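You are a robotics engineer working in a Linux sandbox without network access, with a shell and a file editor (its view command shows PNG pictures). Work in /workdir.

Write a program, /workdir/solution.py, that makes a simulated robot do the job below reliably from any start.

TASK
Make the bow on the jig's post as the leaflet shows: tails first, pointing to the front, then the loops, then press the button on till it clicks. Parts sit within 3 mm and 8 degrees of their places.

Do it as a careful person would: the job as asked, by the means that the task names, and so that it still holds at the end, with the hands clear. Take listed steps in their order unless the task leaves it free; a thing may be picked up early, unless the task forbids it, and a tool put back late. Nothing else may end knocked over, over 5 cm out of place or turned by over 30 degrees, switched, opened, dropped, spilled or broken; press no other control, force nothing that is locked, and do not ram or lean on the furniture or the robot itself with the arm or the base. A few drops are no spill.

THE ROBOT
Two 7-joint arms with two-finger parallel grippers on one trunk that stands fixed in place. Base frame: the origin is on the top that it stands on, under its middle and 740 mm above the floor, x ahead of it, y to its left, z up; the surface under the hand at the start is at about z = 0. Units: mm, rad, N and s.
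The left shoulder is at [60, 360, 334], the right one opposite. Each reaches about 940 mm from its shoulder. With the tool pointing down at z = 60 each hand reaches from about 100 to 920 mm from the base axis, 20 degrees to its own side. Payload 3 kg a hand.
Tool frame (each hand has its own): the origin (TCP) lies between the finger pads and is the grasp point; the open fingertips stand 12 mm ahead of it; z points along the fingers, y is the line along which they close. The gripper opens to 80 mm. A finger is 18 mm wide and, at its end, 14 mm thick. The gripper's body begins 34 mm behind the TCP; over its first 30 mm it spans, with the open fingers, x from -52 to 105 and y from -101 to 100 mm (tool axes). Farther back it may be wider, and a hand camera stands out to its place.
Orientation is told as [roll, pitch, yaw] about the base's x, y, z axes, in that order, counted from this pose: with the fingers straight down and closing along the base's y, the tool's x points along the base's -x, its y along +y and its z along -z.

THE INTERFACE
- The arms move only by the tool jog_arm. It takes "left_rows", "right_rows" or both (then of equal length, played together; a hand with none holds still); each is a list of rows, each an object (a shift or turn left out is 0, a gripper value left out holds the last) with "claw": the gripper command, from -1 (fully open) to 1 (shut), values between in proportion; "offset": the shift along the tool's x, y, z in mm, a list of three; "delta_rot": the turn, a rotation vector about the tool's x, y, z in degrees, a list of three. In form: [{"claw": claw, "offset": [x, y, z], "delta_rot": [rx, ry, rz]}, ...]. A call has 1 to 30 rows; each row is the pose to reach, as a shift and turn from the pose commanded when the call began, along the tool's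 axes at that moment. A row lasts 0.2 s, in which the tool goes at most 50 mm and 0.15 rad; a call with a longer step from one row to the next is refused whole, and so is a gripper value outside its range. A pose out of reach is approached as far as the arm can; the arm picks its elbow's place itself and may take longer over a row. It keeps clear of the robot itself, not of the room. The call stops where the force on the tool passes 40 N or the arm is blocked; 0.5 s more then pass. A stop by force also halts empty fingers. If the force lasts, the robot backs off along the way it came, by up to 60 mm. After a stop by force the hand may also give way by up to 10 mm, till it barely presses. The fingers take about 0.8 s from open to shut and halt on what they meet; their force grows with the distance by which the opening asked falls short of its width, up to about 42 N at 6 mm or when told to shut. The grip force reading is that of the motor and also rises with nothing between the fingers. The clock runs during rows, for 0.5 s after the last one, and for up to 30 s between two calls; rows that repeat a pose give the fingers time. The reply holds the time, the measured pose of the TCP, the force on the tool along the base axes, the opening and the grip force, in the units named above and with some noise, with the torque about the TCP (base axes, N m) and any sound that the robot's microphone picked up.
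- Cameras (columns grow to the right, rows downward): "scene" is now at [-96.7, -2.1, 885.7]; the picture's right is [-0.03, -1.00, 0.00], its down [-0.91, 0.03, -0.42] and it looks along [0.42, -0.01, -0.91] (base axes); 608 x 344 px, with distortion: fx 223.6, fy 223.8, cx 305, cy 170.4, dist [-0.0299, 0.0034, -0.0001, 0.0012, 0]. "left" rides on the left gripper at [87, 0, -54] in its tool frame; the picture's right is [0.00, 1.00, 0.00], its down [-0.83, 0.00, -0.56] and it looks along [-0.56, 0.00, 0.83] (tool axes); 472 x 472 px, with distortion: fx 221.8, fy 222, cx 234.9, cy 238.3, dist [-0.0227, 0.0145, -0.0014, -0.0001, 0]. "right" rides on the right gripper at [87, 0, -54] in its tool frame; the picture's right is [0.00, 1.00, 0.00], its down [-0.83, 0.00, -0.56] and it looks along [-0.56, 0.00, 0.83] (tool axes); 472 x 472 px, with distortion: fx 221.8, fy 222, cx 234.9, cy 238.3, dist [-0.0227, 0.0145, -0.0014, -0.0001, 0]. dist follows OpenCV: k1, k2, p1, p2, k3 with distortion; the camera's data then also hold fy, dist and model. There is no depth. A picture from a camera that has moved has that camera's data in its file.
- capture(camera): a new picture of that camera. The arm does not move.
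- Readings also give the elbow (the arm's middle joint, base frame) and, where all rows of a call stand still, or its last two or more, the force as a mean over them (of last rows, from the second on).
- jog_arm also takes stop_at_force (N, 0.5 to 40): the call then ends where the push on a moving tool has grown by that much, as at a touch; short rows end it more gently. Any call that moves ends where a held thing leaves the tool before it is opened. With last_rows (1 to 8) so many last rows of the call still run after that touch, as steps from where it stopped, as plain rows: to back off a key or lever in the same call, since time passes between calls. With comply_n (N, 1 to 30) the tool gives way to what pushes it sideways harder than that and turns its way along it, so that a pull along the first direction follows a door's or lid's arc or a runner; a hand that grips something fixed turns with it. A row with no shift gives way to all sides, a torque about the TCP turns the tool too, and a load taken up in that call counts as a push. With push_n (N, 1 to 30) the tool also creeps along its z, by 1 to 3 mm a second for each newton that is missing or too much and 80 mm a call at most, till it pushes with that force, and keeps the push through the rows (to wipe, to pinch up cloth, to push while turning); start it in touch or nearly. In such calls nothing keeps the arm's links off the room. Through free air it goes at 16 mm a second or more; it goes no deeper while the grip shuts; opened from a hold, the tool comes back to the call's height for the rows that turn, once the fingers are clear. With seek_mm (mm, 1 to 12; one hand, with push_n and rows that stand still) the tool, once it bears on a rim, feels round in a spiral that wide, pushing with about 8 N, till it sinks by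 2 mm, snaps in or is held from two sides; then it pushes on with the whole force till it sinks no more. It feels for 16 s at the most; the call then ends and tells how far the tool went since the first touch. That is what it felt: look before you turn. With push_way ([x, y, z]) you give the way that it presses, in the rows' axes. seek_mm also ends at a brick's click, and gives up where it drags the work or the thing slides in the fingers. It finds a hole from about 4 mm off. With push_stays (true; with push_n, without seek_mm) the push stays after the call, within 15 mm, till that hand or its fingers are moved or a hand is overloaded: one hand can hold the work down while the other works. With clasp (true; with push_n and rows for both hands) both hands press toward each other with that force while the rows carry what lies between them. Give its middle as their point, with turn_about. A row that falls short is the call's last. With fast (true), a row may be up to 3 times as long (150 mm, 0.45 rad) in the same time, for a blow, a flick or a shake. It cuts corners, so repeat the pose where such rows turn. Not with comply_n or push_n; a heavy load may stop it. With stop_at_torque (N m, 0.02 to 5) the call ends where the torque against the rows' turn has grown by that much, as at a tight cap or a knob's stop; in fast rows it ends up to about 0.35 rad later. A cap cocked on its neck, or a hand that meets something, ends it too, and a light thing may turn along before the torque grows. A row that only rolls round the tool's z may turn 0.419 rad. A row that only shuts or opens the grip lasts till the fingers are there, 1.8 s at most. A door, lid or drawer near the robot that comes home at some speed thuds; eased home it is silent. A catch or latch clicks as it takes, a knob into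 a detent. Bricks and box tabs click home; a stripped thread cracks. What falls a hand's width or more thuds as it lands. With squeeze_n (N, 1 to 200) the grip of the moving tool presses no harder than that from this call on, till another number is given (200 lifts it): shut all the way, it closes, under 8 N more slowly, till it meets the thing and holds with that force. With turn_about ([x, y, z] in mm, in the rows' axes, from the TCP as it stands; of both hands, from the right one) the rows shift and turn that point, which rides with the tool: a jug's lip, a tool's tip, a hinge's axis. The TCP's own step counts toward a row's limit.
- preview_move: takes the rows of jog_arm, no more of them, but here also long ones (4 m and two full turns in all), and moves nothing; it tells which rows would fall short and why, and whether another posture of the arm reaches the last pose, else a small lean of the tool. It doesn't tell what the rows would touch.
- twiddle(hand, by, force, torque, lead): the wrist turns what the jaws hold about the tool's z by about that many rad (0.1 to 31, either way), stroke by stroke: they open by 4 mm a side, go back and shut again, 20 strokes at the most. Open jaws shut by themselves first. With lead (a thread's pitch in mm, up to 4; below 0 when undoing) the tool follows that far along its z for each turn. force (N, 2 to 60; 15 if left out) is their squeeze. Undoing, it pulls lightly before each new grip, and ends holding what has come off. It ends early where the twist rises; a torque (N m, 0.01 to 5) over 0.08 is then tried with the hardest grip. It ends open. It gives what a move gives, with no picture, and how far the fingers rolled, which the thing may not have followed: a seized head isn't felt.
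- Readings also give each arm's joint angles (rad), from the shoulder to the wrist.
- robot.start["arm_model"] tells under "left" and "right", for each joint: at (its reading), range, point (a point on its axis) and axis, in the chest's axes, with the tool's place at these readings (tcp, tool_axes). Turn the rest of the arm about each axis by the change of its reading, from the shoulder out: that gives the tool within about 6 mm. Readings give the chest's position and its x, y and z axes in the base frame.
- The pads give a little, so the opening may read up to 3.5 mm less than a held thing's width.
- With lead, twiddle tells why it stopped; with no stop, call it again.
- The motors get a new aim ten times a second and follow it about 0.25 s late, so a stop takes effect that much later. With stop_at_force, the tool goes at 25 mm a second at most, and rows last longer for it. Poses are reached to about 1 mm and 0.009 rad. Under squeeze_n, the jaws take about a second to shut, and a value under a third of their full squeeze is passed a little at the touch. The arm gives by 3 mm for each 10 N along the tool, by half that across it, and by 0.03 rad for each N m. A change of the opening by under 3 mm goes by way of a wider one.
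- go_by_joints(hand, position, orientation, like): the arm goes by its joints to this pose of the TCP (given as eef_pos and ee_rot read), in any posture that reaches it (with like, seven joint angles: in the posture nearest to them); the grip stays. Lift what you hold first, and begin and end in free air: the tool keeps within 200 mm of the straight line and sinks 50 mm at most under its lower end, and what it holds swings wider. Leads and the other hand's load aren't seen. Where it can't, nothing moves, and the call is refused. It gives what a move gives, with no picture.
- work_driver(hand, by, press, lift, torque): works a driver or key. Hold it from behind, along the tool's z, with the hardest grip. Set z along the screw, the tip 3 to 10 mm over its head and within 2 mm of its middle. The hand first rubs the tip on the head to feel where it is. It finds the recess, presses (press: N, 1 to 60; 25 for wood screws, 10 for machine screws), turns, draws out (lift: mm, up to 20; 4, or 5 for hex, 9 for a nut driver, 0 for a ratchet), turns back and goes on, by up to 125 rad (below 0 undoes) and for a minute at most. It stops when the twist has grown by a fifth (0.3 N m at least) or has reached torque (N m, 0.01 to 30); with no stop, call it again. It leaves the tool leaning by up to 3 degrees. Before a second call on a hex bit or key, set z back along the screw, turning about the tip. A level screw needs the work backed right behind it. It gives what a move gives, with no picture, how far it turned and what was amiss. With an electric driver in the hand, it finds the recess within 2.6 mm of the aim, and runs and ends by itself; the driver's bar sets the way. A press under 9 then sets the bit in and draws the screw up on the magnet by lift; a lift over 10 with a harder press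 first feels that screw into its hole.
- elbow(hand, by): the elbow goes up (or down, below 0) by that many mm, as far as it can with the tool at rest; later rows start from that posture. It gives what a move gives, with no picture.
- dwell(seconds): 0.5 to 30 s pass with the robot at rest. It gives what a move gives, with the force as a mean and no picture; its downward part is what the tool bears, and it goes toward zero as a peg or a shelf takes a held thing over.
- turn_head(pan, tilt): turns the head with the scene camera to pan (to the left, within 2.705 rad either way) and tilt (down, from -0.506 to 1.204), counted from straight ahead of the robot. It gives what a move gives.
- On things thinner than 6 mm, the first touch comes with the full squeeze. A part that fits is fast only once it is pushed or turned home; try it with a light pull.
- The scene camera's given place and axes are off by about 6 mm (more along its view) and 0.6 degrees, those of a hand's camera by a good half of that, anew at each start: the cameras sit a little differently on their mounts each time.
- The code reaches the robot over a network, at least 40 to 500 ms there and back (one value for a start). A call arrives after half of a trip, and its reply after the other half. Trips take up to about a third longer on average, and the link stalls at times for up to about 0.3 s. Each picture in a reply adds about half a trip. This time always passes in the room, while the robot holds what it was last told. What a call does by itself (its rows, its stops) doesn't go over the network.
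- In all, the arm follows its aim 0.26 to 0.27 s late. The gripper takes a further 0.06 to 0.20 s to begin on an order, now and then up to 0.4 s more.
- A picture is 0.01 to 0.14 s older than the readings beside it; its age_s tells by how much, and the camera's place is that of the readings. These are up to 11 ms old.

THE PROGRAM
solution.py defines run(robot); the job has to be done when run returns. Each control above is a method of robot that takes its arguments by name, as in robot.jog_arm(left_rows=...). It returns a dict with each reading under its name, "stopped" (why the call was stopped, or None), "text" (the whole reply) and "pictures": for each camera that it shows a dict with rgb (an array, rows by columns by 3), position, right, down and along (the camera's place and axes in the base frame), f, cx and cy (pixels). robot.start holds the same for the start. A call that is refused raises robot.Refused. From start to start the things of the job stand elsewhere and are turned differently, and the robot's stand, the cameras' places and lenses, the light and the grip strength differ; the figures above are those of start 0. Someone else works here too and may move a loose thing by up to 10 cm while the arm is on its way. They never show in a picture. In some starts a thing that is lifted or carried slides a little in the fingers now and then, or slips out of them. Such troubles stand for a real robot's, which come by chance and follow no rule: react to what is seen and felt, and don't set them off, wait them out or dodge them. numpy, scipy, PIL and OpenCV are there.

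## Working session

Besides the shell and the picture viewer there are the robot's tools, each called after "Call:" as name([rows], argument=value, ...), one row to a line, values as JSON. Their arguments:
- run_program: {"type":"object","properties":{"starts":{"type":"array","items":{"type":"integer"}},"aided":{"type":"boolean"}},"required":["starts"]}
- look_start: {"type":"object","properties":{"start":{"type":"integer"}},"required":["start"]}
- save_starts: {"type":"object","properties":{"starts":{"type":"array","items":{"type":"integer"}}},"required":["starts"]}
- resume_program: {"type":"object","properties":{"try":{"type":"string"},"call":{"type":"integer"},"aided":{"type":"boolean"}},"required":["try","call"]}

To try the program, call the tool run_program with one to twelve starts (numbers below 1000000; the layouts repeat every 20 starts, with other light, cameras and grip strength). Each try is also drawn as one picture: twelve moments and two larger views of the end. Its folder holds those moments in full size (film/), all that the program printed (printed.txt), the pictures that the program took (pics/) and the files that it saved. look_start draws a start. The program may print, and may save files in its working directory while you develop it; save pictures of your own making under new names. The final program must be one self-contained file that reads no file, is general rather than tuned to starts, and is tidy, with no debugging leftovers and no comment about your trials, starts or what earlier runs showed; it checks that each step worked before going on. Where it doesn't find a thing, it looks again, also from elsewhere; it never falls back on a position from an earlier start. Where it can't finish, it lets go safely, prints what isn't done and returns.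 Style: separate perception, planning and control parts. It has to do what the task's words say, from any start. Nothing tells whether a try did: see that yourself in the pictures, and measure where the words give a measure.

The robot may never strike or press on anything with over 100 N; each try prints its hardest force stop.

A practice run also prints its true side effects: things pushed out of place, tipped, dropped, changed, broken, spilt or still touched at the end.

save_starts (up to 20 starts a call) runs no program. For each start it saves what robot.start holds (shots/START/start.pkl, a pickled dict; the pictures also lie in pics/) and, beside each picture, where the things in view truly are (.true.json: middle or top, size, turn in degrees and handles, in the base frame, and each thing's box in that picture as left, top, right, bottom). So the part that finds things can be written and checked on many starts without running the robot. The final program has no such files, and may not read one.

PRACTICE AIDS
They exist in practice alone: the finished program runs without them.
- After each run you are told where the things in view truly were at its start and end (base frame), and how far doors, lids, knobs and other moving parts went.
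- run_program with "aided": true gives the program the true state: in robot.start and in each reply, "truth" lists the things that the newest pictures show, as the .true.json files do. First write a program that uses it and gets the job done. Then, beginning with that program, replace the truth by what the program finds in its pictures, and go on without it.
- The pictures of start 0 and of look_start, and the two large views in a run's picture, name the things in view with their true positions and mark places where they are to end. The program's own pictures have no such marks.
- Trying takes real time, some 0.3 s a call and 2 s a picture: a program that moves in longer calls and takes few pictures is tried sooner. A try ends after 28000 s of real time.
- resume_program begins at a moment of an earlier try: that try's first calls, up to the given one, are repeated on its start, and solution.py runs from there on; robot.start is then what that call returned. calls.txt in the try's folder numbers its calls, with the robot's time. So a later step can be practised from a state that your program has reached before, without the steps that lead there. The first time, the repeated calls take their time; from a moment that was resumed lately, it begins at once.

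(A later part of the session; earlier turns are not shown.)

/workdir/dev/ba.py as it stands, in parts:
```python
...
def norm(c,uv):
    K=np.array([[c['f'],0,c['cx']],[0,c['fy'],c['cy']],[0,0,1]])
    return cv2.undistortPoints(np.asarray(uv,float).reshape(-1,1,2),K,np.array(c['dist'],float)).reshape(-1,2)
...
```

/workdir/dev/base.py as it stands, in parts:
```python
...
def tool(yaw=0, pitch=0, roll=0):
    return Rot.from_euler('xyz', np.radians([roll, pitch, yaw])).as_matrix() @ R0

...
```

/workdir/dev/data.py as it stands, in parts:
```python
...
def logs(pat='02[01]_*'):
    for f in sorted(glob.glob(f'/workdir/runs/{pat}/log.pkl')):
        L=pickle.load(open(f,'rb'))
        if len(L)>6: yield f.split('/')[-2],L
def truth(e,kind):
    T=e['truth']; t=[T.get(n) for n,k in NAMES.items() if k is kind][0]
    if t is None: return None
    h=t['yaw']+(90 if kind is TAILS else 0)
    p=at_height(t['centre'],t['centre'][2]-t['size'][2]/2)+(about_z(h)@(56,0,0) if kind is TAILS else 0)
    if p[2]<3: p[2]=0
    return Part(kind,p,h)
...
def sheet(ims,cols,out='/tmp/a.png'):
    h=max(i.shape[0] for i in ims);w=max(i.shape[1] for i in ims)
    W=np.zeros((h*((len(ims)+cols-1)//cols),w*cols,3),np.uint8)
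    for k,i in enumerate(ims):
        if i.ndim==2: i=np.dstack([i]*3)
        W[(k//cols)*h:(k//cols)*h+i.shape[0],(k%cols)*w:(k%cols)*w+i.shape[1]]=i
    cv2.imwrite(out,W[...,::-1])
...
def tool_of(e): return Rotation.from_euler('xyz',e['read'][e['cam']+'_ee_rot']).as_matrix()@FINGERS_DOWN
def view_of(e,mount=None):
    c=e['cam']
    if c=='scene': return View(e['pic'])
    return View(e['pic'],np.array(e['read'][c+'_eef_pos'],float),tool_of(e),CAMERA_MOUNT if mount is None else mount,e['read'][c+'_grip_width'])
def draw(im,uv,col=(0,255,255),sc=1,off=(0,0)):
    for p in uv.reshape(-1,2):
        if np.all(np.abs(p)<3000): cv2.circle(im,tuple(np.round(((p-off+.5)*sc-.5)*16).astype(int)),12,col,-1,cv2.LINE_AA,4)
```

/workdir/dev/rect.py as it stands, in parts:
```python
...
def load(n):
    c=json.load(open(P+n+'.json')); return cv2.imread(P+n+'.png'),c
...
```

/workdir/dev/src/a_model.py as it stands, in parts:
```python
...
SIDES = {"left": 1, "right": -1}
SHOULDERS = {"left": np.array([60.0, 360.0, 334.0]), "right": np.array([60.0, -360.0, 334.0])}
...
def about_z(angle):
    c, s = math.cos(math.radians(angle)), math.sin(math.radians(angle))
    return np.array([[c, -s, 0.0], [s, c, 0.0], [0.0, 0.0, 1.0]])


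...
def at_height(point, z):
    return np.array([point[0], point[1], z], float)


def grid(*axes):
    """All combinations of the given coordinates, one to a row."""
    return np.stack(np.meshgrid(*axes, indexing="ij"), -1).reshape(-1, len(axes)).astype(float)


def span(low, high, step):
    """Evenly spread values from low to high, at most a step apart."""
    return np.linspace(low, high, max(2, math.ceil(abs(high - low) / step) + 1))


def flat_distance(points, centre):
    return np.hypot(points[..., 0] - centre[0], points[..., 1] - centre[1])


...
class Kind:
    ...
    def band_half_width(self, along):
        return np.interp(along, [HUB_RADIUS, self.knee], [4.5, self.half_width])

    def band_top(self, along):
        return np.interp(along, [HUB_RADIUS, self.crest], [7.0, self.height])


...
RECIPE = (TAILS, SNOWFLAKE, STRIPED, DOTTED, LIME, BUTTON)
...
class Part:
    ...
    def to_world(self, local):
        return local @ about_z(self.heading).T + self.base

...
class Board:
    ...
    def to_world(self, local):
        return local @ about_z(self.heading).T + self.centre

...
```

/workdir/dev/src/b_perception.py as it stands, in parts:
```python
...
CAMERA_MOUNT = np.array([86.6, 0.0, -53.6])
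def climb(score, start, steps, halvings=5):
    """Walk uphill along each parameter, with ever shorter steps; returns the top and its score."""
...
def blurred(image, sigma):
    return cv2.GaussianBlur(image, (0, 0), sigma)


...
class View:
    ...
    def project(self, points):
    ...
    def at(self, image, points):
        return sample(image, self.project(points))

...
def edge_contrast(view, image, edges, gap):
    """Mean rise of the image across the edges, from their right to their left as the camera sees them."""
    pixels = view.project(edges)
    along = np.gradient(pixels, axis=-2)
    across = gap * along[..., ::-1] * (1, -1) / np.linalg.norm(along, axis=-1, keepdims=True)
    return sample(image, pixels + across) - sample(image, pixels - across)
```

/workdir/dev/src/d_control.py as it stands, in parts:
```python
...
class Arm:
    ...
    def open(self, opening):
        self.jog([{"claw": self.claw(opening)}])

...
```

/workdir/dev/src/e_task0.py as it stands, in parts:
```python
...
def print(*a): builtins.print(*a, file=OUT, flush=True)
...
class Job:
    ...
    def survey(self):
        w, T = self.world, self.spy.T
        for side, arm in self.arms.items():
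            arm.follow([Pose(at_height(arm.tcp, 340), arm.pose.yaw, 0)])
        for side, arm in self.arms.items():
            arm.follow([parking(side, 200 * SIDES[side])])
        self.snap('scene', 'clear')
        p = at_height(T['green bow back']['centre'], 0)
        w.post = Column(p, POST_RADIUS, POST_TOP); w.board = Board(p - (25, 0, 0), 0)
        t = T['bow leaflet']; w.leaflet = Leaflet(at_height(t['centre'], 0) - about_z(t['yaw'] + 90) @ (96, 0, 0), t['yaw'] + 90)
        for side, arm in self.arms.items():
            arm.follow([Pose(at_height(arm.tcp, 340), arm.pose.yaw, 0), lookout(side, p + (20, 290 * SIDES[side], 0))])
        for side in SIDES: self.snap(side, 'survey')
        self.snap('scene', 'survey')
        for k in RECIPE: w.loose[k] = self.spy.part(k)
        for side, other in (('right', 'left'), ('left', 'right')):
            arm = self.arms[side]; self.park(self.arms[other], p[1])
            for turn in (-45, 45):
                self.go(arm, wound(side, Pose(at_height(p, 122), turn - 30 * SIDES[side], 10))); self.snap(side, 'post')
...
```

View /tmp/a.png

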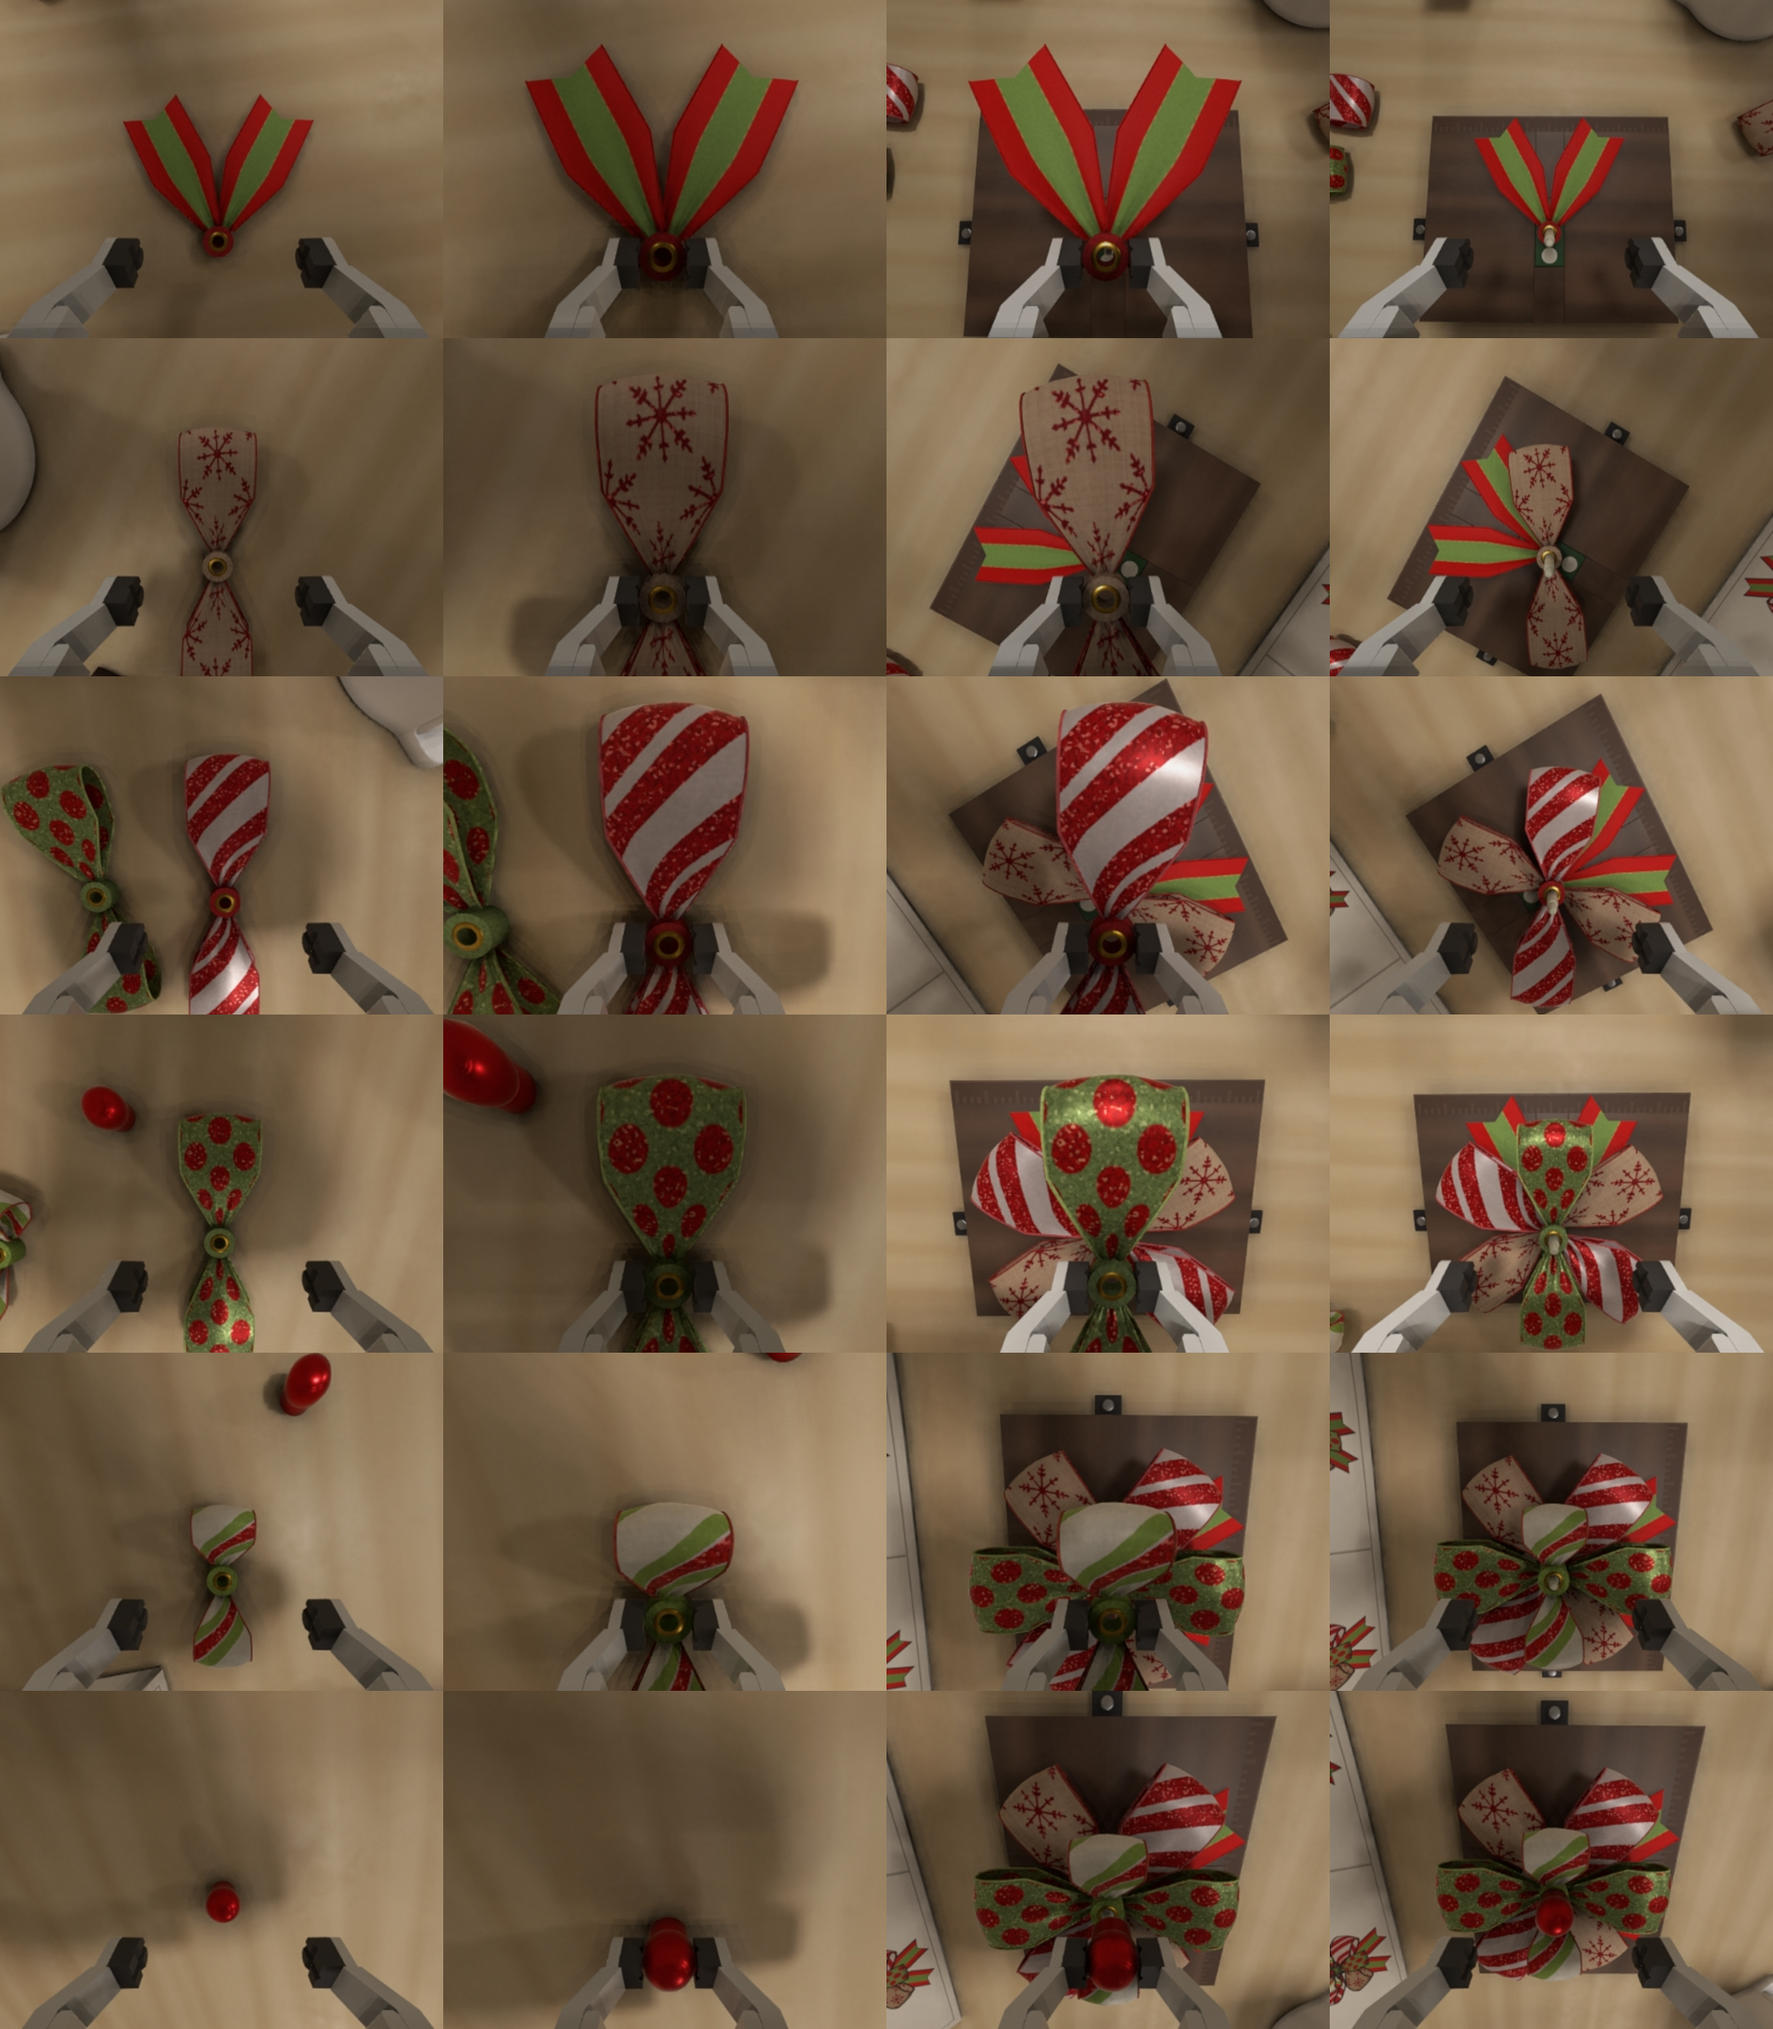

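```bash
cd /workdir/dev; cat >> src/b_perception.py <<'E'


def edges_between(corners, count=8, trim=0.15):
    """Points along each side of the open polygon, short of its corners."""
    corners, shares = np.asarray(corners, float), np.linspace(trim, 1 - trim, count)[:, None]
    return corners[..., :-1, None, :] + shares * np.diff(corners, axis=-2)[..., None, :]


def find_mount(views):
    """Where the camera truly sits on its hand, from the outlines of the dark finger pads."""
    def contrast(shifts, images, gap):
        total = 0
        for view, image in zip(views, images):
            pad = edges_between(PAD_OUTLINE + (0, view.opening / 2, 0))
            pads = np.vstack([pad, (pad * (1, -1, 1))[:, ::-1]]) - shifts[..., None, None, :]
            rises = edge_contrast(view, image, pads @ view.tool.T + view.tcp, gap)
            total = total + np.tanh(rises / 1.5).mean((-1, -2)) / len(views)
        return total

    camera_axes = views[0].tool.T @ views[0].axes
    shifts = grid(span(-10, 10, 1), span(-10, 10, 1), span(-20, 20, 2)) @ camera_axes.T
    rough = shifts[np.argmax(contrast(shifts, [blurred(view.brightness, 1.5) for view in views], 2.2))]
    sharp = [blurred(view.brightness, 0.8) for view in views]
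    fine, score = climb(lambda shift: contrast(rough + camera_axes @ shift, sharp, 1.2), (0, 0, 0), (0.4, 0.4, 0.8))
    return CAMERA_MOUNT + rough + camera_axes @ fine, score
E
sed -i 's/^CAMERA_MOUNT = .*/&\nPAD_OUTLINE = np.array([(10, 1, 9.4), (10, 8.35, 9.4), (10, 8.35, -4.7), (-8.5, 8.35, -4.7), (-8.5, 1, -4.7)])/' src/b_perception.py
cat > /tmp/v.py <<'E'
exec(open('/workdir/dev/data.py').read())
M={}
for name,L in logs():
  for c in SIDES:
    es=[e for e in L if e['cam']==c and e['read'][c+'_grip_width']>78 and (e['tag'] in('start','survey') or e['tag'].startswith('hover'))][:5]
    if len(es)<3: continue
    t=time.time()
    R=[find_mount([view_of(e)]) for e in es]
    m,s=find_mount([view_of(e) for e in es[1:]]); M[name,c]=m
    ax=tool_of(es[0]).T@view_of(es[0]).axes
    print(name[4:],c[0],m-CAMERA_MOUNT,round(s,2),' | '.join(f"{(r[0]-m)@ax} {r[1]:.2f}" for r in R[:3]),round(time.time()-t,1))
pickle.dump(M,open('/workdir/dev/mounts.pkl','wb'))
E
python /tmp/v.py
```

```text
start20 l [-7.19 -1.34  3.1 ] 0.52 [-0.08  0.05  0.  ] 0.58 | [-0.05  0.03 -0.  ] 0.51 | [ 0.09 -0.07  0.09] 0.48 3.4
start20 r [0.78 0.18 2.28] 0.5 [ 0.02 -0.03 -0.15] 0.50 | [-0.15 -0.08 -0.15] 0.51 | [-0.08 -0.12 -0.2 ] 0.51 3.3
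start21 l [-3.74  1.73  3.14] 0.47 [-0.2   0.05  0.1 ] 0.53 | [-0.1  -0.05  0.15] 0.48 | [0.09 0.17 0.05] 0.49 3.3
start21 r [-5.73  1.38  5.05] 0.37 [-0.12 -0.04  0.05] 0.45 | [-0.13  0.    0.15] 0.35 | [0.14 0.16 0.1 ] 0.36 3.3
start22 l [-0.   1.  -0.3] 0.39 [ 0.05  0.02 -0.05] 0.48 | [-0.    0.05  0.  ] 0.36 | [ 0.05 -0.13  0.05] 0.41 3.4
start22 r [ 1.92  6.31 -2.6 ] 0.5 [-0.06 -0.23  0.04] 0.56 | [ 0.1   0.18 -0.05] 0.44 | [-0.03 -0.06 -0.17] 0.63 2.5
start24 l [-2.64 -1.47  4.55] 0.51 [-0.05  0.1  -0.05] 0.56 | [-0.03  0.1  -0.05] 0.56 | [-0.06 -0.01  0.1 ] 0.50 2.3
start24 r [-0.98  0.61 -3.63] 0.47 [-0.06 -0.08 -0.25] 0.51 | [-0.02  0.03 -0.15] 0.45 | [-0.12 -0.23 -0.21] 0.51 2.5
start25 l [-1.81  0.68 -0.27] 0.51 [-0.08  0.03 -0.  ] 0.52 | [-0.1   0.05 -0.  ] 0.53 | [ 0.07 -0.05  0.  ] 0.49 1.8
start25 r [ 1.08 -0.6   1.88] 0.5 [-0.05 -0.02 -0.1 ] 0.53 | [-0.02  0.3   0.  ] 0.49 | [ 0.05 -0.02  0.01] 0.53 2.8
start26 l [ 2.7   0.58 -1.91] 0.54 [-0.    0.   -0.15] 0.52 | [ 0.13 -0.1  -0.1 ] 0.62 | [-0.   -0.02 -0.1 ] 0.57 3.5
start27 l [ 1.01 -0.63  3.46] 0.53 [-0.05  0.03 -0.1 ] 0.57 | [ 0.08  0.03 -0.1 ] 0.57 | [-0.12 -0.15  0.01] 0.50 1.9
start28 l [-1.88  0.43  2.71] 0.47 [ 0.02 -0.03 -0.1 ] 0.51 | [-0.03 -0.05 -0.1 ] 0.47 | [-0.1  0.1 -0.1] 0.46 3.3
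start28 r [-3.59  2.84  8.32] 0.36 [-0.03 -0.06  0.05] 0.40 | [-0.1  0.1  0. ] 0.41 | [ 0.07 -0.17  0.11] 0.37 3.4
start29 l [-0.31 -1.1   4.63] 0.47 [ 0.1   0.02 -0.1 ] 0.55 | [-0.03  0.02 -0.1 ] 0.51 | [ 0.   -0.02  0.  ] 0.47 2.9
start29 r [-1.65  0.28  4.87] 0.41 [ 0.17 -0.07  0.  ] 0.46 | [-0.13 -0.1   0.  ] 0.41 | [ 0.05 -0.1   0.  ] 0.42 2.9
start30 l [-1.68  0.9  -4.29] 0.5 [0.08 0.   0.  ] 0.55 | [0. 0. 0.] 0.51 | [-0.05  0.05  0.1 ] 0.50 2.7
start30 r [ 0.1  -2.12 -0.9 ] 0.47 [0.23 0.   0.2 ] 0.48 | [0.18 0.05 0.35] 0.46 | [-0.13  0.02  0.21] 0.43 2.6
start31 l [1.06 0.55 6.04] 0.45 [-0.    0.03  0.  ] 0.52 | [0.02 0.07 0.05] 0.48 | [-0.   0.   0.1] 0.42 2.5
start31 r [-4.7   0.29  4.78] 0.49 [ 0.06 -0.07  0.  ] 0.55 | [-0.17 -0.08  0.  ] 0.50 | [ 0.06  0.13 -0.15] 0.52 2.8
start32 l [-0.37  1.07  6.82] 0.52 [-0.15 -0.02  0.05] 0.55 | [-0.02 -0.   -0.  ] 0.56 | [-0.18 -0.14  0.  ] 0.55 2.9
start32 r [-1.6  -7.48  1.82] 0.48 [-0.15 -0.03 -0.05] 0.51 | [ 0.03 -0.02 -0.05] 0.45 | [-0.02 -0.14 -0.  ] 0.45 2.7
start33 l [-2.07  1.1   0.16] 0.48 [ 0.12  0.08 -0.1 ] 0.54 | [-0.02  0.08  0.  ] 0.49 | [-0.07 -0.02 -0.  ] 0.47 2.4
start33 r [-2.3  -2.12  5.57] 0.45 [-0.02 -0.02 -0.15] 0.46 | [-0.05  0.05 -0.15] 0.43 | [ 0.1  -0.33  0.  ] 0.46 2.9
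start34 l [0.54 1.03 3.03] 0.52 [ 0.02 -0.05 -0.05] 0.54 | [ 0.05 -0.12  0.  ] 0.49 | [-0.13 -0.06 -0.2 ] 0.53 2.8
start34 r [-0.75  0.89 -2.99] 0.47 [0.06 0.05 0.  ] 0.55 | [-0.15 -0.03 -0.05] 0.48 | [ 0.03 -0.05  0.  ] 0.47 3.2
start36 l [-2.98  2.01  4.26] 0.53 [-0.05  0.05 -0.  ] 0.56 | [-0.05  0.05 -0.  ] 0.50 | [ 0.07 -0.03  0.05] 0.56 2.9
start36 r [-4.42  1.12  3.71] 0.48 [-0.21  0.05  0.05] 0.53 | [ 0.   -0.02  0.  ] 0.51 | [ 0.02 -0.01  0.  ] 0.47 3.0
start37 l [-4.97  1.82  1.52] 0.43 [-0.09 -0.   -0.1 ] 0.49 | [-0.02 -0.05  0.  ] 0.46 | [ 0.07 -0.1   0.05] 0.40 2.6
start37 r [-5.91 -2.99 11.95] 0.46 [-0.06 -0.1  -0.  ] 0.48 | [-0.05 -0.13  0.05] 0.45 | [ 0.06 -0.02 -0.01] 0.41 3.1
start38 l [-0.66 -2.93 -2.99] 0.52 [0.05 0.02 0.  ] 0.57 | [0.05 0.12 0.1 ] 0.52 | [0.   0.05 0.1 ] 0.51 3.0
start38 r [-6.05  3.45  1.87] 0.45 [ 0.03  0.05 -0.05] 0.51 | [-0.02 -0.03 -0.05] 0.47 | [-0.07 -0.07 -0.05] 0.46 2.6
start39 l [-1.82 -0.86  4.14] 0.5 [ 0.01 -0.02 -0.1 ] 0.57 | [ 0.08 -0.05 -0.2 ] 0.49 | [-0.16 -0.05 -0.05] 0.51 2.5
start39 r [-2.49 -1.46  5.74] 0.48 [ 0.   -0.13 -0.05] 0.43 | [ 0.   -0.12  0.05] 0.48 | [-0.11  0.01 -0.1 ] 0.51 2.3
start47 l [-6.42  1.92  3.54] 0.47 [-0.08 -0.01  0.1 ] 0.51 | [-0.17 -0.18  0.05] 0.49 | [-0.01  0.1   0.01] 0.46 2.3
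start47 r [-5.29  5.81  4.97] 0.5 [-0.03  0.04  0.06] 0.54 | [-0.12 -0.15  0.1 ] 0.50 | [0.14 0.09 0.06] 0.53 3.2
```

```bash
cd /workdir/runs; grep -h SLIP 0*/printed.txt | cut -c1-150; grep -c LOST 0*/trace.txt 2>/dev/null| grep -v ':0'; grep -h -B3 -A3 SLID 02*/trace.txt | grep -E 'over|shut' | cut -c1-130
```

```text
SLIP snowf at [238. 509.  73.] -> [199. 567.   0.] h -108.0 tilt 0 z [0.0, 30.0]
SLIP tails at [443.  89.  72.] -> [469.  146.1   0. ] h 248.0 tilt 0 z [0.0, 12.0]
SLIP tails at [480. 308.  71.] -> [481.2 308.8   0. ] h 24.0 tilt 0 z [0.0, 12.0]
021_start31/trace.txt:1
021_start34/trace.txt:1
021_start37/trace.txt:1
   shut 23.6 [443.   1.   0.] h 0.0 tilt 0 z [0.0, 33.0]
   over 23.9 [362.  321.   99.5] h -28.0 tilt 0 z [99.0, 133.0] slid [ 0.6 -0.7  3.8] [1.18, 0.738, -0.045, 1.583, 0.248, 0.597, -
```

```bash
cd /workdir/runs; grep -H -B2 -A6 LOST 0*/printed.txt 2>/dev/null| grep -E 'over|LOST|tilt' | cut -c1-150 | head -40; grep -H 'left the tool' 0*/calls.txt | cut -c1-200 | head
```

```text
020_start24/printed.txt-   over 0.1 [399. -25.   0.] h -100.0 tilt 0 z [0.0, 33.0] slid [114.2 -38.7 133.8] [0.876, 0.457, 0.178, 1.976, -0.255, 0.955
020_start24/printed.txt:   LOST
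020_start24/printed.txt-    [399. -25.   0.] h -100.0 tilt 0 z [0.0, 33.0]
020_start26/printed.txt-   over 0.0 [339.1 255.   10. ] h -61.0 tilt 9 z [0.0, 32.0] slid [-96.3 128.   40.7] [0.374, 0.148, 0.182, 2.525, 0.463, 1.08
020_start26/printed.txt:   LOST
020_start26/printed.txt-    [339.1 255.   10. ] h -61.0 tilt 9 z [0.0, 32.0]
020_start28/printed.txt-   over 0.2 [ 216. -294.    0.] h -69.0 tilt 0 z [0.0, 30.0] slid [ 72.4  19.1 150.9] [0.637, 0.414, 0.775, 2.492, -0.641, 1.2
020_start28/printed.txt:   LOST
020_start28/printed.txt-    [ 216. -294.    0.] h -69.0 tilt 0 z [0.0, 30.0]
020_start28/printed.txt-   over 0.0 [ 167. -118.    0.] h -103.0 tilt 0 z [0.0, 30.0] slid [112.7 124.5 162.3] [0.267, 0.354, 0.59, 2.25, -0.305, 1.06
020_start28/printed.txt:   LOST
020_start28/printed.txt-    [ 167. -118.    0.] h -103.0 tilt 0 z [0.0, 30.0]
020_start28/printed.txt-   shut 22.5 [ 167. -118.    0.] h -103.0 tilt 0 z [0.0, 30.0]
020_start28/printed.txt-   over 22.5 [360. -28.  99.] h -120.0 tilt 0 z [99.0, 129.0] slid [-0.4 -0.1 -0.4] [0.248, 0.36, 0.616, 2.248, -0.316, 1.058,
020_start29/printed.txt-   over 0.0 [505.9 309.9   0. ] h 4.0 tilt 0 z [0.0, 12.0] slid [-169.6  295.7  -13. ] [0.478, 0.401, 0.22, 2.143, 0.36, 1.196
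020_start29/printed.txt:   LOST
020_start29/printed.txt-    [505.9 309.9   0. ] h 4.0 tilt 0 z [0.0, 12.0]
020_start29/printed.txt-   shut 22.1 [505.9 308.9   0. ] h 4.0 tilt 0 z [0.0, 12.0]
020_start29/printed.txt-   over 22.2 [357.  20. 102.] h 0.0 tilt 1 z [101.0, 115.0] slid [ 0.4 -0.4  0.1] [0.473, 0.382, 0.215, 2.162, 0.382, 1.192, 0
```

```bash
cd /workdir/dev; cat > /tmp/v.py <<'E'
exec(open('/workdir/dev/data.py').read())
M=pickle.load(open('mounts.pkl','rb'))
def rims(kind):
    a=np.linspace(0,np.pi,25)
    s=np.r_[span(11,kind.crest,3),kind.crest+(kind.reach-kind.crest)*np.sin(a),span(kind.crest,11,3)]
    n=len(span(11,kind.crest,3))
    z=np.r_[kind.band_top(s[:n]),kind.height/2*(1+np.cos(a)),np.zeros(n)]
    w=kind.band_half_width(s)
    P=np.vstack([np.c_[s,w,z],np.c_[s,-w,z]])
    return np.vstack([P@about_z(b).T for b in kind.bands])
ims=[]
for kind in RECIPE[:5]:
    C=[]
    for name,L in logs():
        for e in L:
            if e['cam']=='scene' or not e['tag'].startswith(('hover','shut','lost')) or (name,e['cam']) not in M: continue
            p=truth(e,kind)
            if p is None or p.base[2]>0: continue
            v=view_of(e,M[name,e['cam']]); uv=v.project(p.to_world(rims(kind)))
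            if uv.min()<0 or uv[:,0].max()>470 or uv[:,1].max()>300: continue
            d=v.position-p.base; loc=d@about_z(p.heading)
            C.append((abs(loc[1])/np.linalg.norm(d)-np.linalg.norm(d)/600,uv,e))
    C.sort(key=lambda c:-c[0])
    for _,uv,e in C[:3]:
        c=(uv.min(0)+uv.max(0))/2; r=int((uv.max(0)-uv.min(0)).max()/2+10); sc=200/r
        A=np.array([[sc,0,200-sc*c[0]],[0,sc,200-sc*c[1]]]); im=cv2.warpAffine(e['pic']['rgb'],A,(400,400),flags=cv2.INTER_CUBIC)
        im=np.clip(im*1.5,0,255).astype(np.uint8)
        draw(im,uv@A[:,:2].T+A[:,2]); ims.append(im)
sheet(ims,4)
E
python /tmp/v.py
```

```text
(no output)
```

View /tmp/a.png

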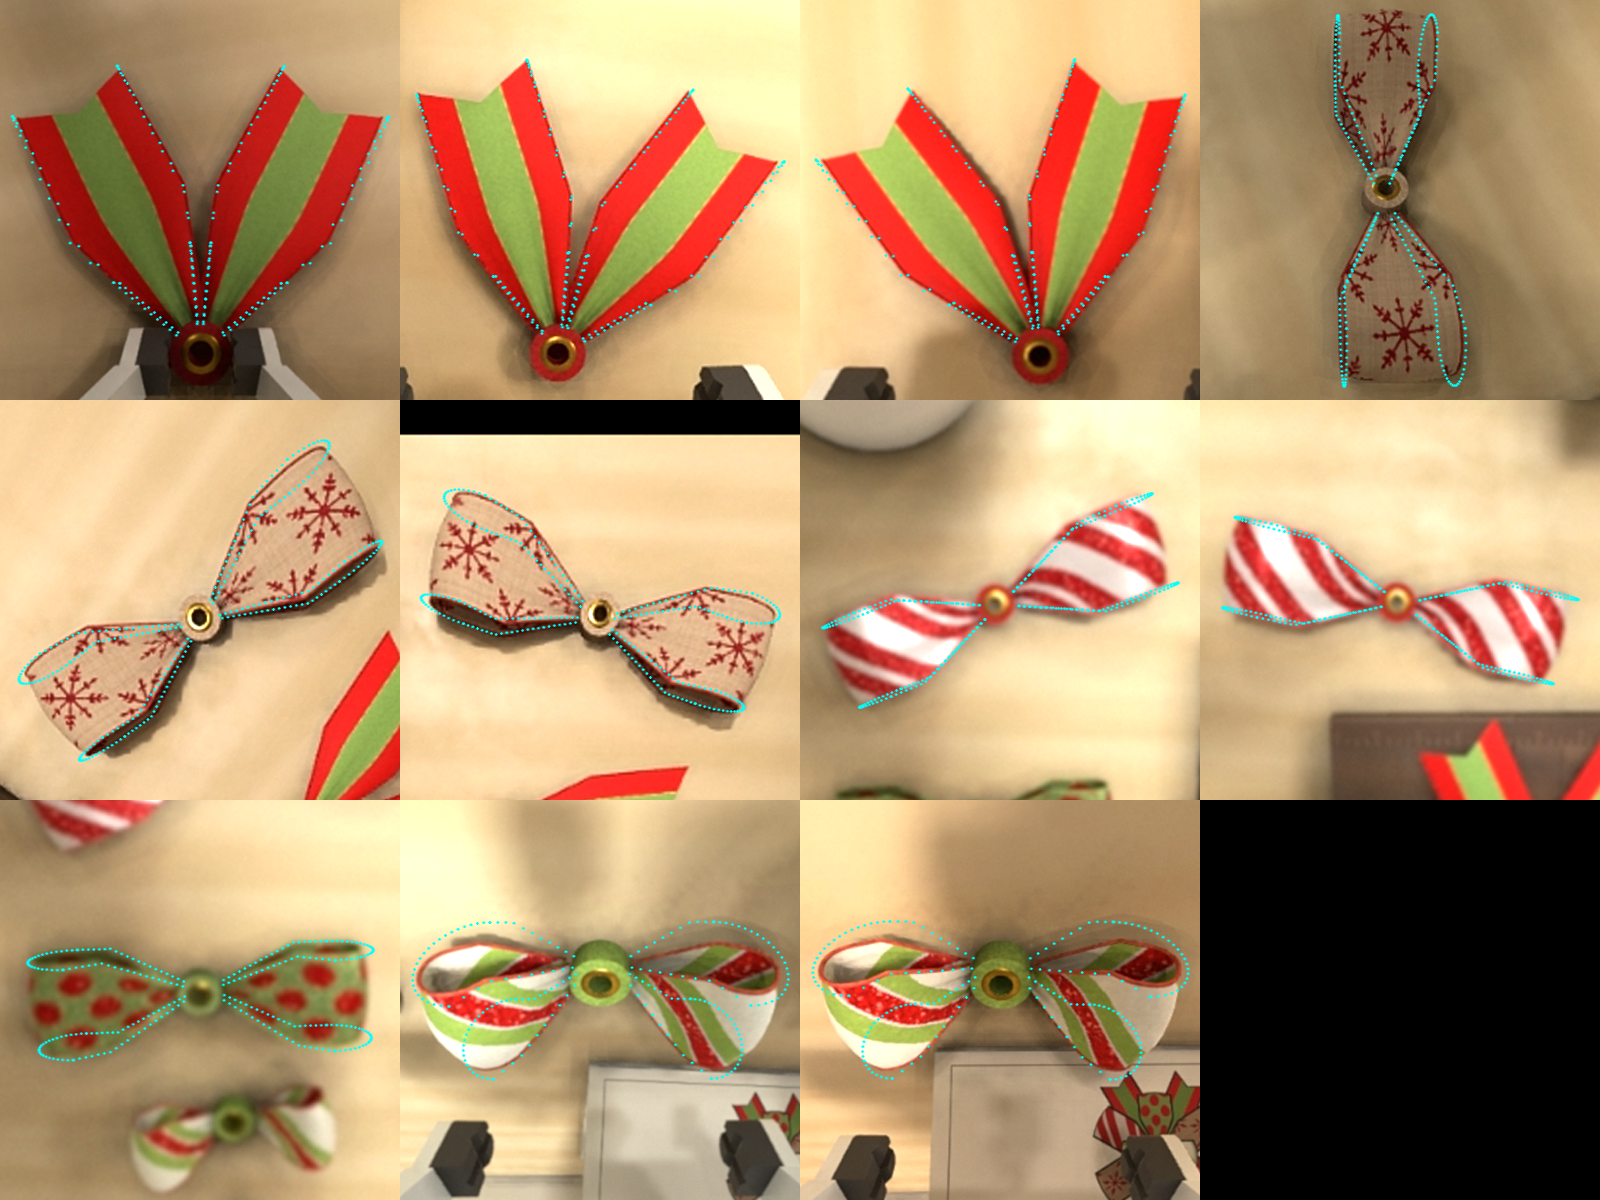

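```bash
cd /workdir/dev; cat >> data.py <<'E'
MOUNTS=pickle.load(open('/workdir/dev/mounts.pkl','rb'))
def vw(name,e): return view_of(e,MOUNTS.get((name,e['cam'])))
E
cat > /tmp/v.py <<'E'
exec(open('/workdir/dev/data.py').read())
import collections
D=collections.defaultdict(list)
def top(kind):
    if not kind.bands: return grid([-4,0,4],[-4,0,4],[25])
    g=grid(span(20,kind.reach-14,2),span(-.85,.85,.08),[0]); g[:,1]*=kind.band_half_width(g[:,0]); g[:,2]=kind.band_top(g[:,0])-2
    return np.vstack([g@about_z(b).T for b in kind.bands])
for name,L in logs():
    post=at_height(L[-1]['seen']['green bow back']['centre'],0)
    for e in L:
        if e['cam']=='scene' or not e['tag'].startswith(('hover','survey')) or (name,e['cam']) not in MOUNTS: continue
        v=vw(name,e); F=np.dstack([v.chroma,v.brightness])
        W=post+grid(span(-300,130,6),span(-650,650,6),[0]); ok=v.at(v.open_sight,W)>.99
        ok&=(np.abs(W-post)[:,1]>150)&(np.min([flat_distance(W,s) for s in SHOULDERS.values()],0)>130)
        for k in RECIPE:
            p=truth(e,k)
            if p: ok&=p.top(W,25)<0
        if ok.sum()<200: continue
        w=v.at(F,W[ok]); ref=np.median(w,0); D['wood'].append((w-ref)[::5]); D['ref'].append(ref[None])
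        B=post+grid(span(-100,60,6),np.r_[span(-100,-30,6),span(30,100,6)],[18])
        if e['tag']=='survey': D['board'].append(v.at(F,B[v.at(v.open_sight,B)>.99])-ref)
        for k in RECIPE:
            p=truth(e,k)
            if p is None or p.base[2]>0: continue
            P=p.to_world(top(k)); P=P[v.at(v.open_sight,P)>.99]
            if len(P): D[k.name+(' s' if e['tag']=='survey' else '')].append(v.at(F,P)-ref)
r=np.vstack(D['ref']); print(r.mean(0),r.std(0),r.min(0),r.max(0))
ims=[]
for k in ['wood','board']+[k.name+s for s in('',' s') for k in RECIPE]:
    X=np.vstack(D[k]); H=np.histogram2d(X[:,1],X[:,0],(200,350),[(-1,1),(-1,2.5)])[0]
    im=cv2.applyColorMap((255*np.log1p(H*2e5/len(X))/8).clip(0,255).astype(np.uint8),cv2.COLORMAP_INFERNO)[::-1,:,::-1].copy()
    for a in np.arange(-1,2.5,.5): cv2.line(im,(int((a+1)*100),0),(int((a+1)*100),200),(90,90,90))
    for a in np.arange(-1,1,.5): cv2.line(im,(0,int((a+1)*100)),(350,int((a+1)*100)),(90,90,90))
    cv2.putText(im,k,(2,12),0,.5,(0,255,255)); ims.append(im); print(k,np.percentile(X,[5,50,95],axis=0).T.ravel())
sheet(ims,4)
E
python /tmp/v.py
```

```text
[ 0.14 -0.27  4.81] [0.03 0.05 0.18] [ 0.08 -0.43  4.26] [ 0.22 -0.19  5.21]
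wood [-0.04  0.    0.05 -0.07  0.    0.1  -0.42  0.    0.33]
board [ 0.02  0.09  0.15 -0.02  0.08  0.15 -1.25 -0.63 -0.27]
tails [-0.33  0.47  1.86 -0.47 -0.31  0.16 -1.05 -0.62 -0.24]
snowflake loops [ 0.03  0.07  0.58  0.    0.05  0.1  -0.94 -0.28  0.1 ]
striped loops [-0.04  0.72  1.67  0.13  0.18  0.26 -1.15 -0.54  0.11]
dotted loops [-0.24  0.01  1.68 -0.37 -0.28  0.08 -1.24 -0.71 -0.31]
lime loops [-0.26 -0.06  1.42 -0.57 -0.05  0.13 -1.21 -0.51  0.1 ]
button [ 1.65  2.16  2.3   0.12  0.23  0.36 -1.46 -1.2  -0.45]
tails s [-0.33  0.44  1.65 -0.42 -0.3   0.12 -0.84 -0.46 -0.06]
snowflake loops s [ 0.04  0.11  0.35  0.01  0.05  0.08 -0.74 -0.26  0.12]
striped loops s [-0.08  0.46  1.32  0.2   0.25  0.28 -0.84 -0.16  0.5 ]
dotted loops s [-0.22  0.12  1.21 -0.3  -0.2   0.03 -1.01 -0.46  0.11]
lime loops s [-0.19 -0.04  0.81 -0.3  -0.13  0.16 -0.78 -0.22  0.32]
button s [ 1.16  1.92  2.28 -0.11  0.21  0.33 -1.28 -1.   -0.23]
```

View /tmp/a.png

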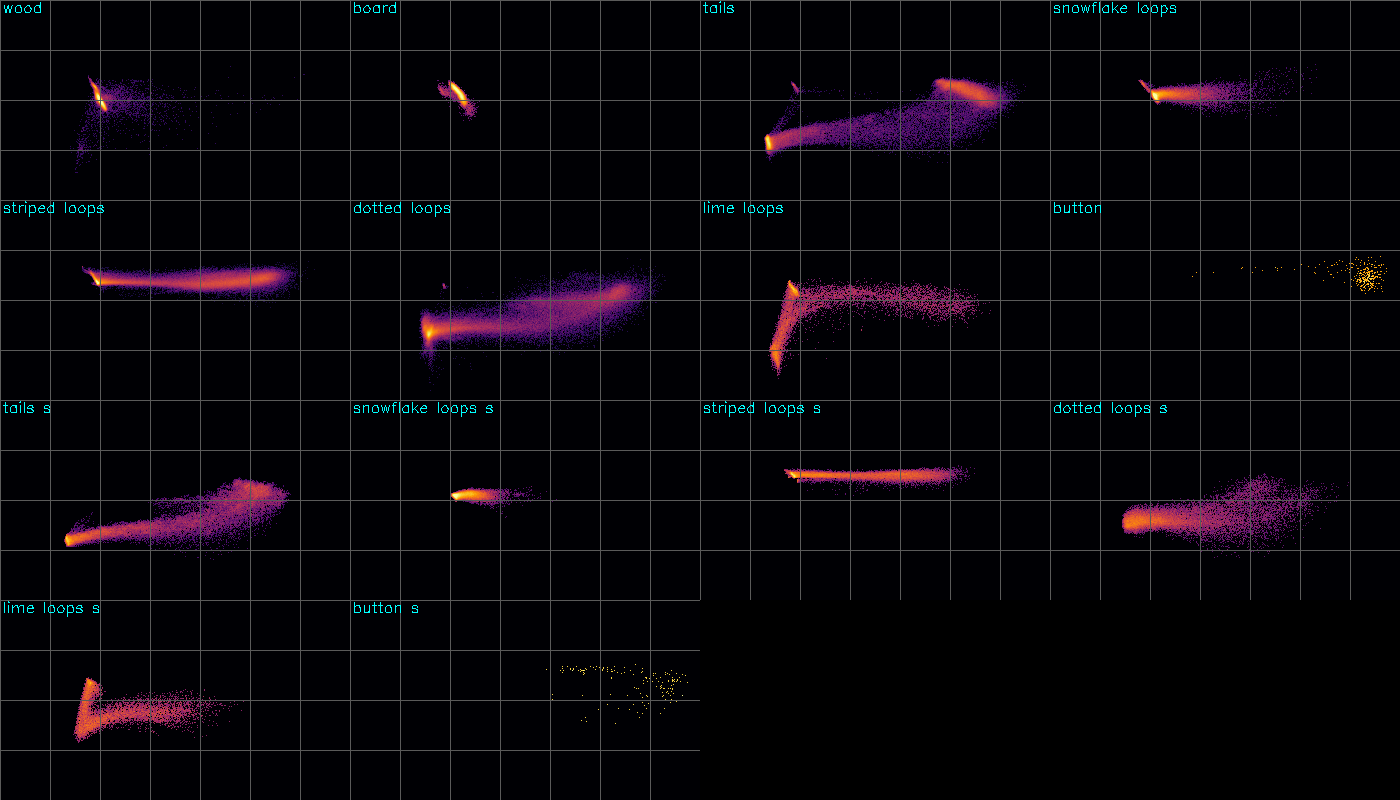

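```bash
cd /workdir/dev; cat > /tmp/v.py <<'E'
exec(open('/workdir/dev/data.py').read())
for name,L in list(logs())[::2]:
  post=at_height(L[-1]['seen']['green bow back']['centre'],0)
  for c in SIDES:
    R=[]
    for e in L:
        if e['cam']!=c or (name,c) not in MOUNTS: continue
        v=vw(name,e); F=np.dstack([v.chroma,v.brightness])
        W=post+grid(span(-300,130,6),span(-650,650,6),[0]); ok=v.at(v.open_sight,W)>.99
        ok&=(np.abs(W-post)[:,1]>170)&(np.min([flat_distance(W,s) for s in SHOULDERS.values()],0)>130)
        if ok.sum()<300: continue
        w=v.at(F,W[ok]); R.append([np.median(w[:,0]+.45*w[:,1]),np.median(w[:,1]),np.median(w[:,2])])
    if R: R=np.array(R); print(name[4:],c[0],len(R),np.round(R[1,:2]*1000),'range',np.round((R.min(0)-R[1])*1000),np.round((R.max(0)-R[1])*1000))
E
python /tmp/v.py
```

```text
start20 l 21 [  12. -300.] range [ -11.  -23. -377.] [  7.  27. 190.]
start20 r 20 [  24. -392.] range [ -10.  -38. -421.] [ 15.  50. 168.]
start22 l 20 [  -8. -285.] range [  -2.  -35. -550.] [19. 13. 94.]
start22 r 12 [ -19. -280.] range [   -0.   -79. -1138.] [125.   3.   0.]
start25 l 12 [  49. -334.] range [ -11.  -23. -239.] [ 13.  10. 240.]
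start25 r 20 [  41. -368.] range [  -8.  -24. -475.] [ 13.  75. 134.]
start27 l 7 [  40. -257.] range [  -8.  -17. -276.] [ 12.  18. 261.]
start29 l 16 [  29. -262.] range [  -9.  -23. -207.] [ 10.  15. 354.]
start29 r 19 [  12. -237.] range [  -9.  -13. -402.] [ 12.  38. 259.]
start31 l 24 [   7. -231.] range [  -6.  -47. -481.] [ 7. 10.  0.]
start31 r 16 [  21. -251.] range [  -3.  -41. -534.] [ 35.  92. 170.]
start33 l 16 [  -9. -317.] range [  -5.  -36. -375.] [13.  6. 44.]
start33 r 20 [  -2. -299.] range [  -2.  -52. -523.] [ 24.  50. 103.]
start36 l 16 [  24. -195.] range [   0.  -66. -713.] [19. 17. 50.]
start36 r 86 [  21. -225.] range [  -4.  -22. -582.] [ 17.  60. 104.]
start38 l 16 [  26. -302.] range [  -5.  -25. -191.] [ 7. 14. 29.]
start38 r 16 [   1. -313.] range [   0.  -41. -491.] [30. 75. 81.]
start47 l 20 [ -11. -273.] range [  -9.  -19. -408.] [10. 26. 86.]
start47 r 20 [   0. -300.] range [  -8.  -33. -614.] [14. 43. 25.]
```

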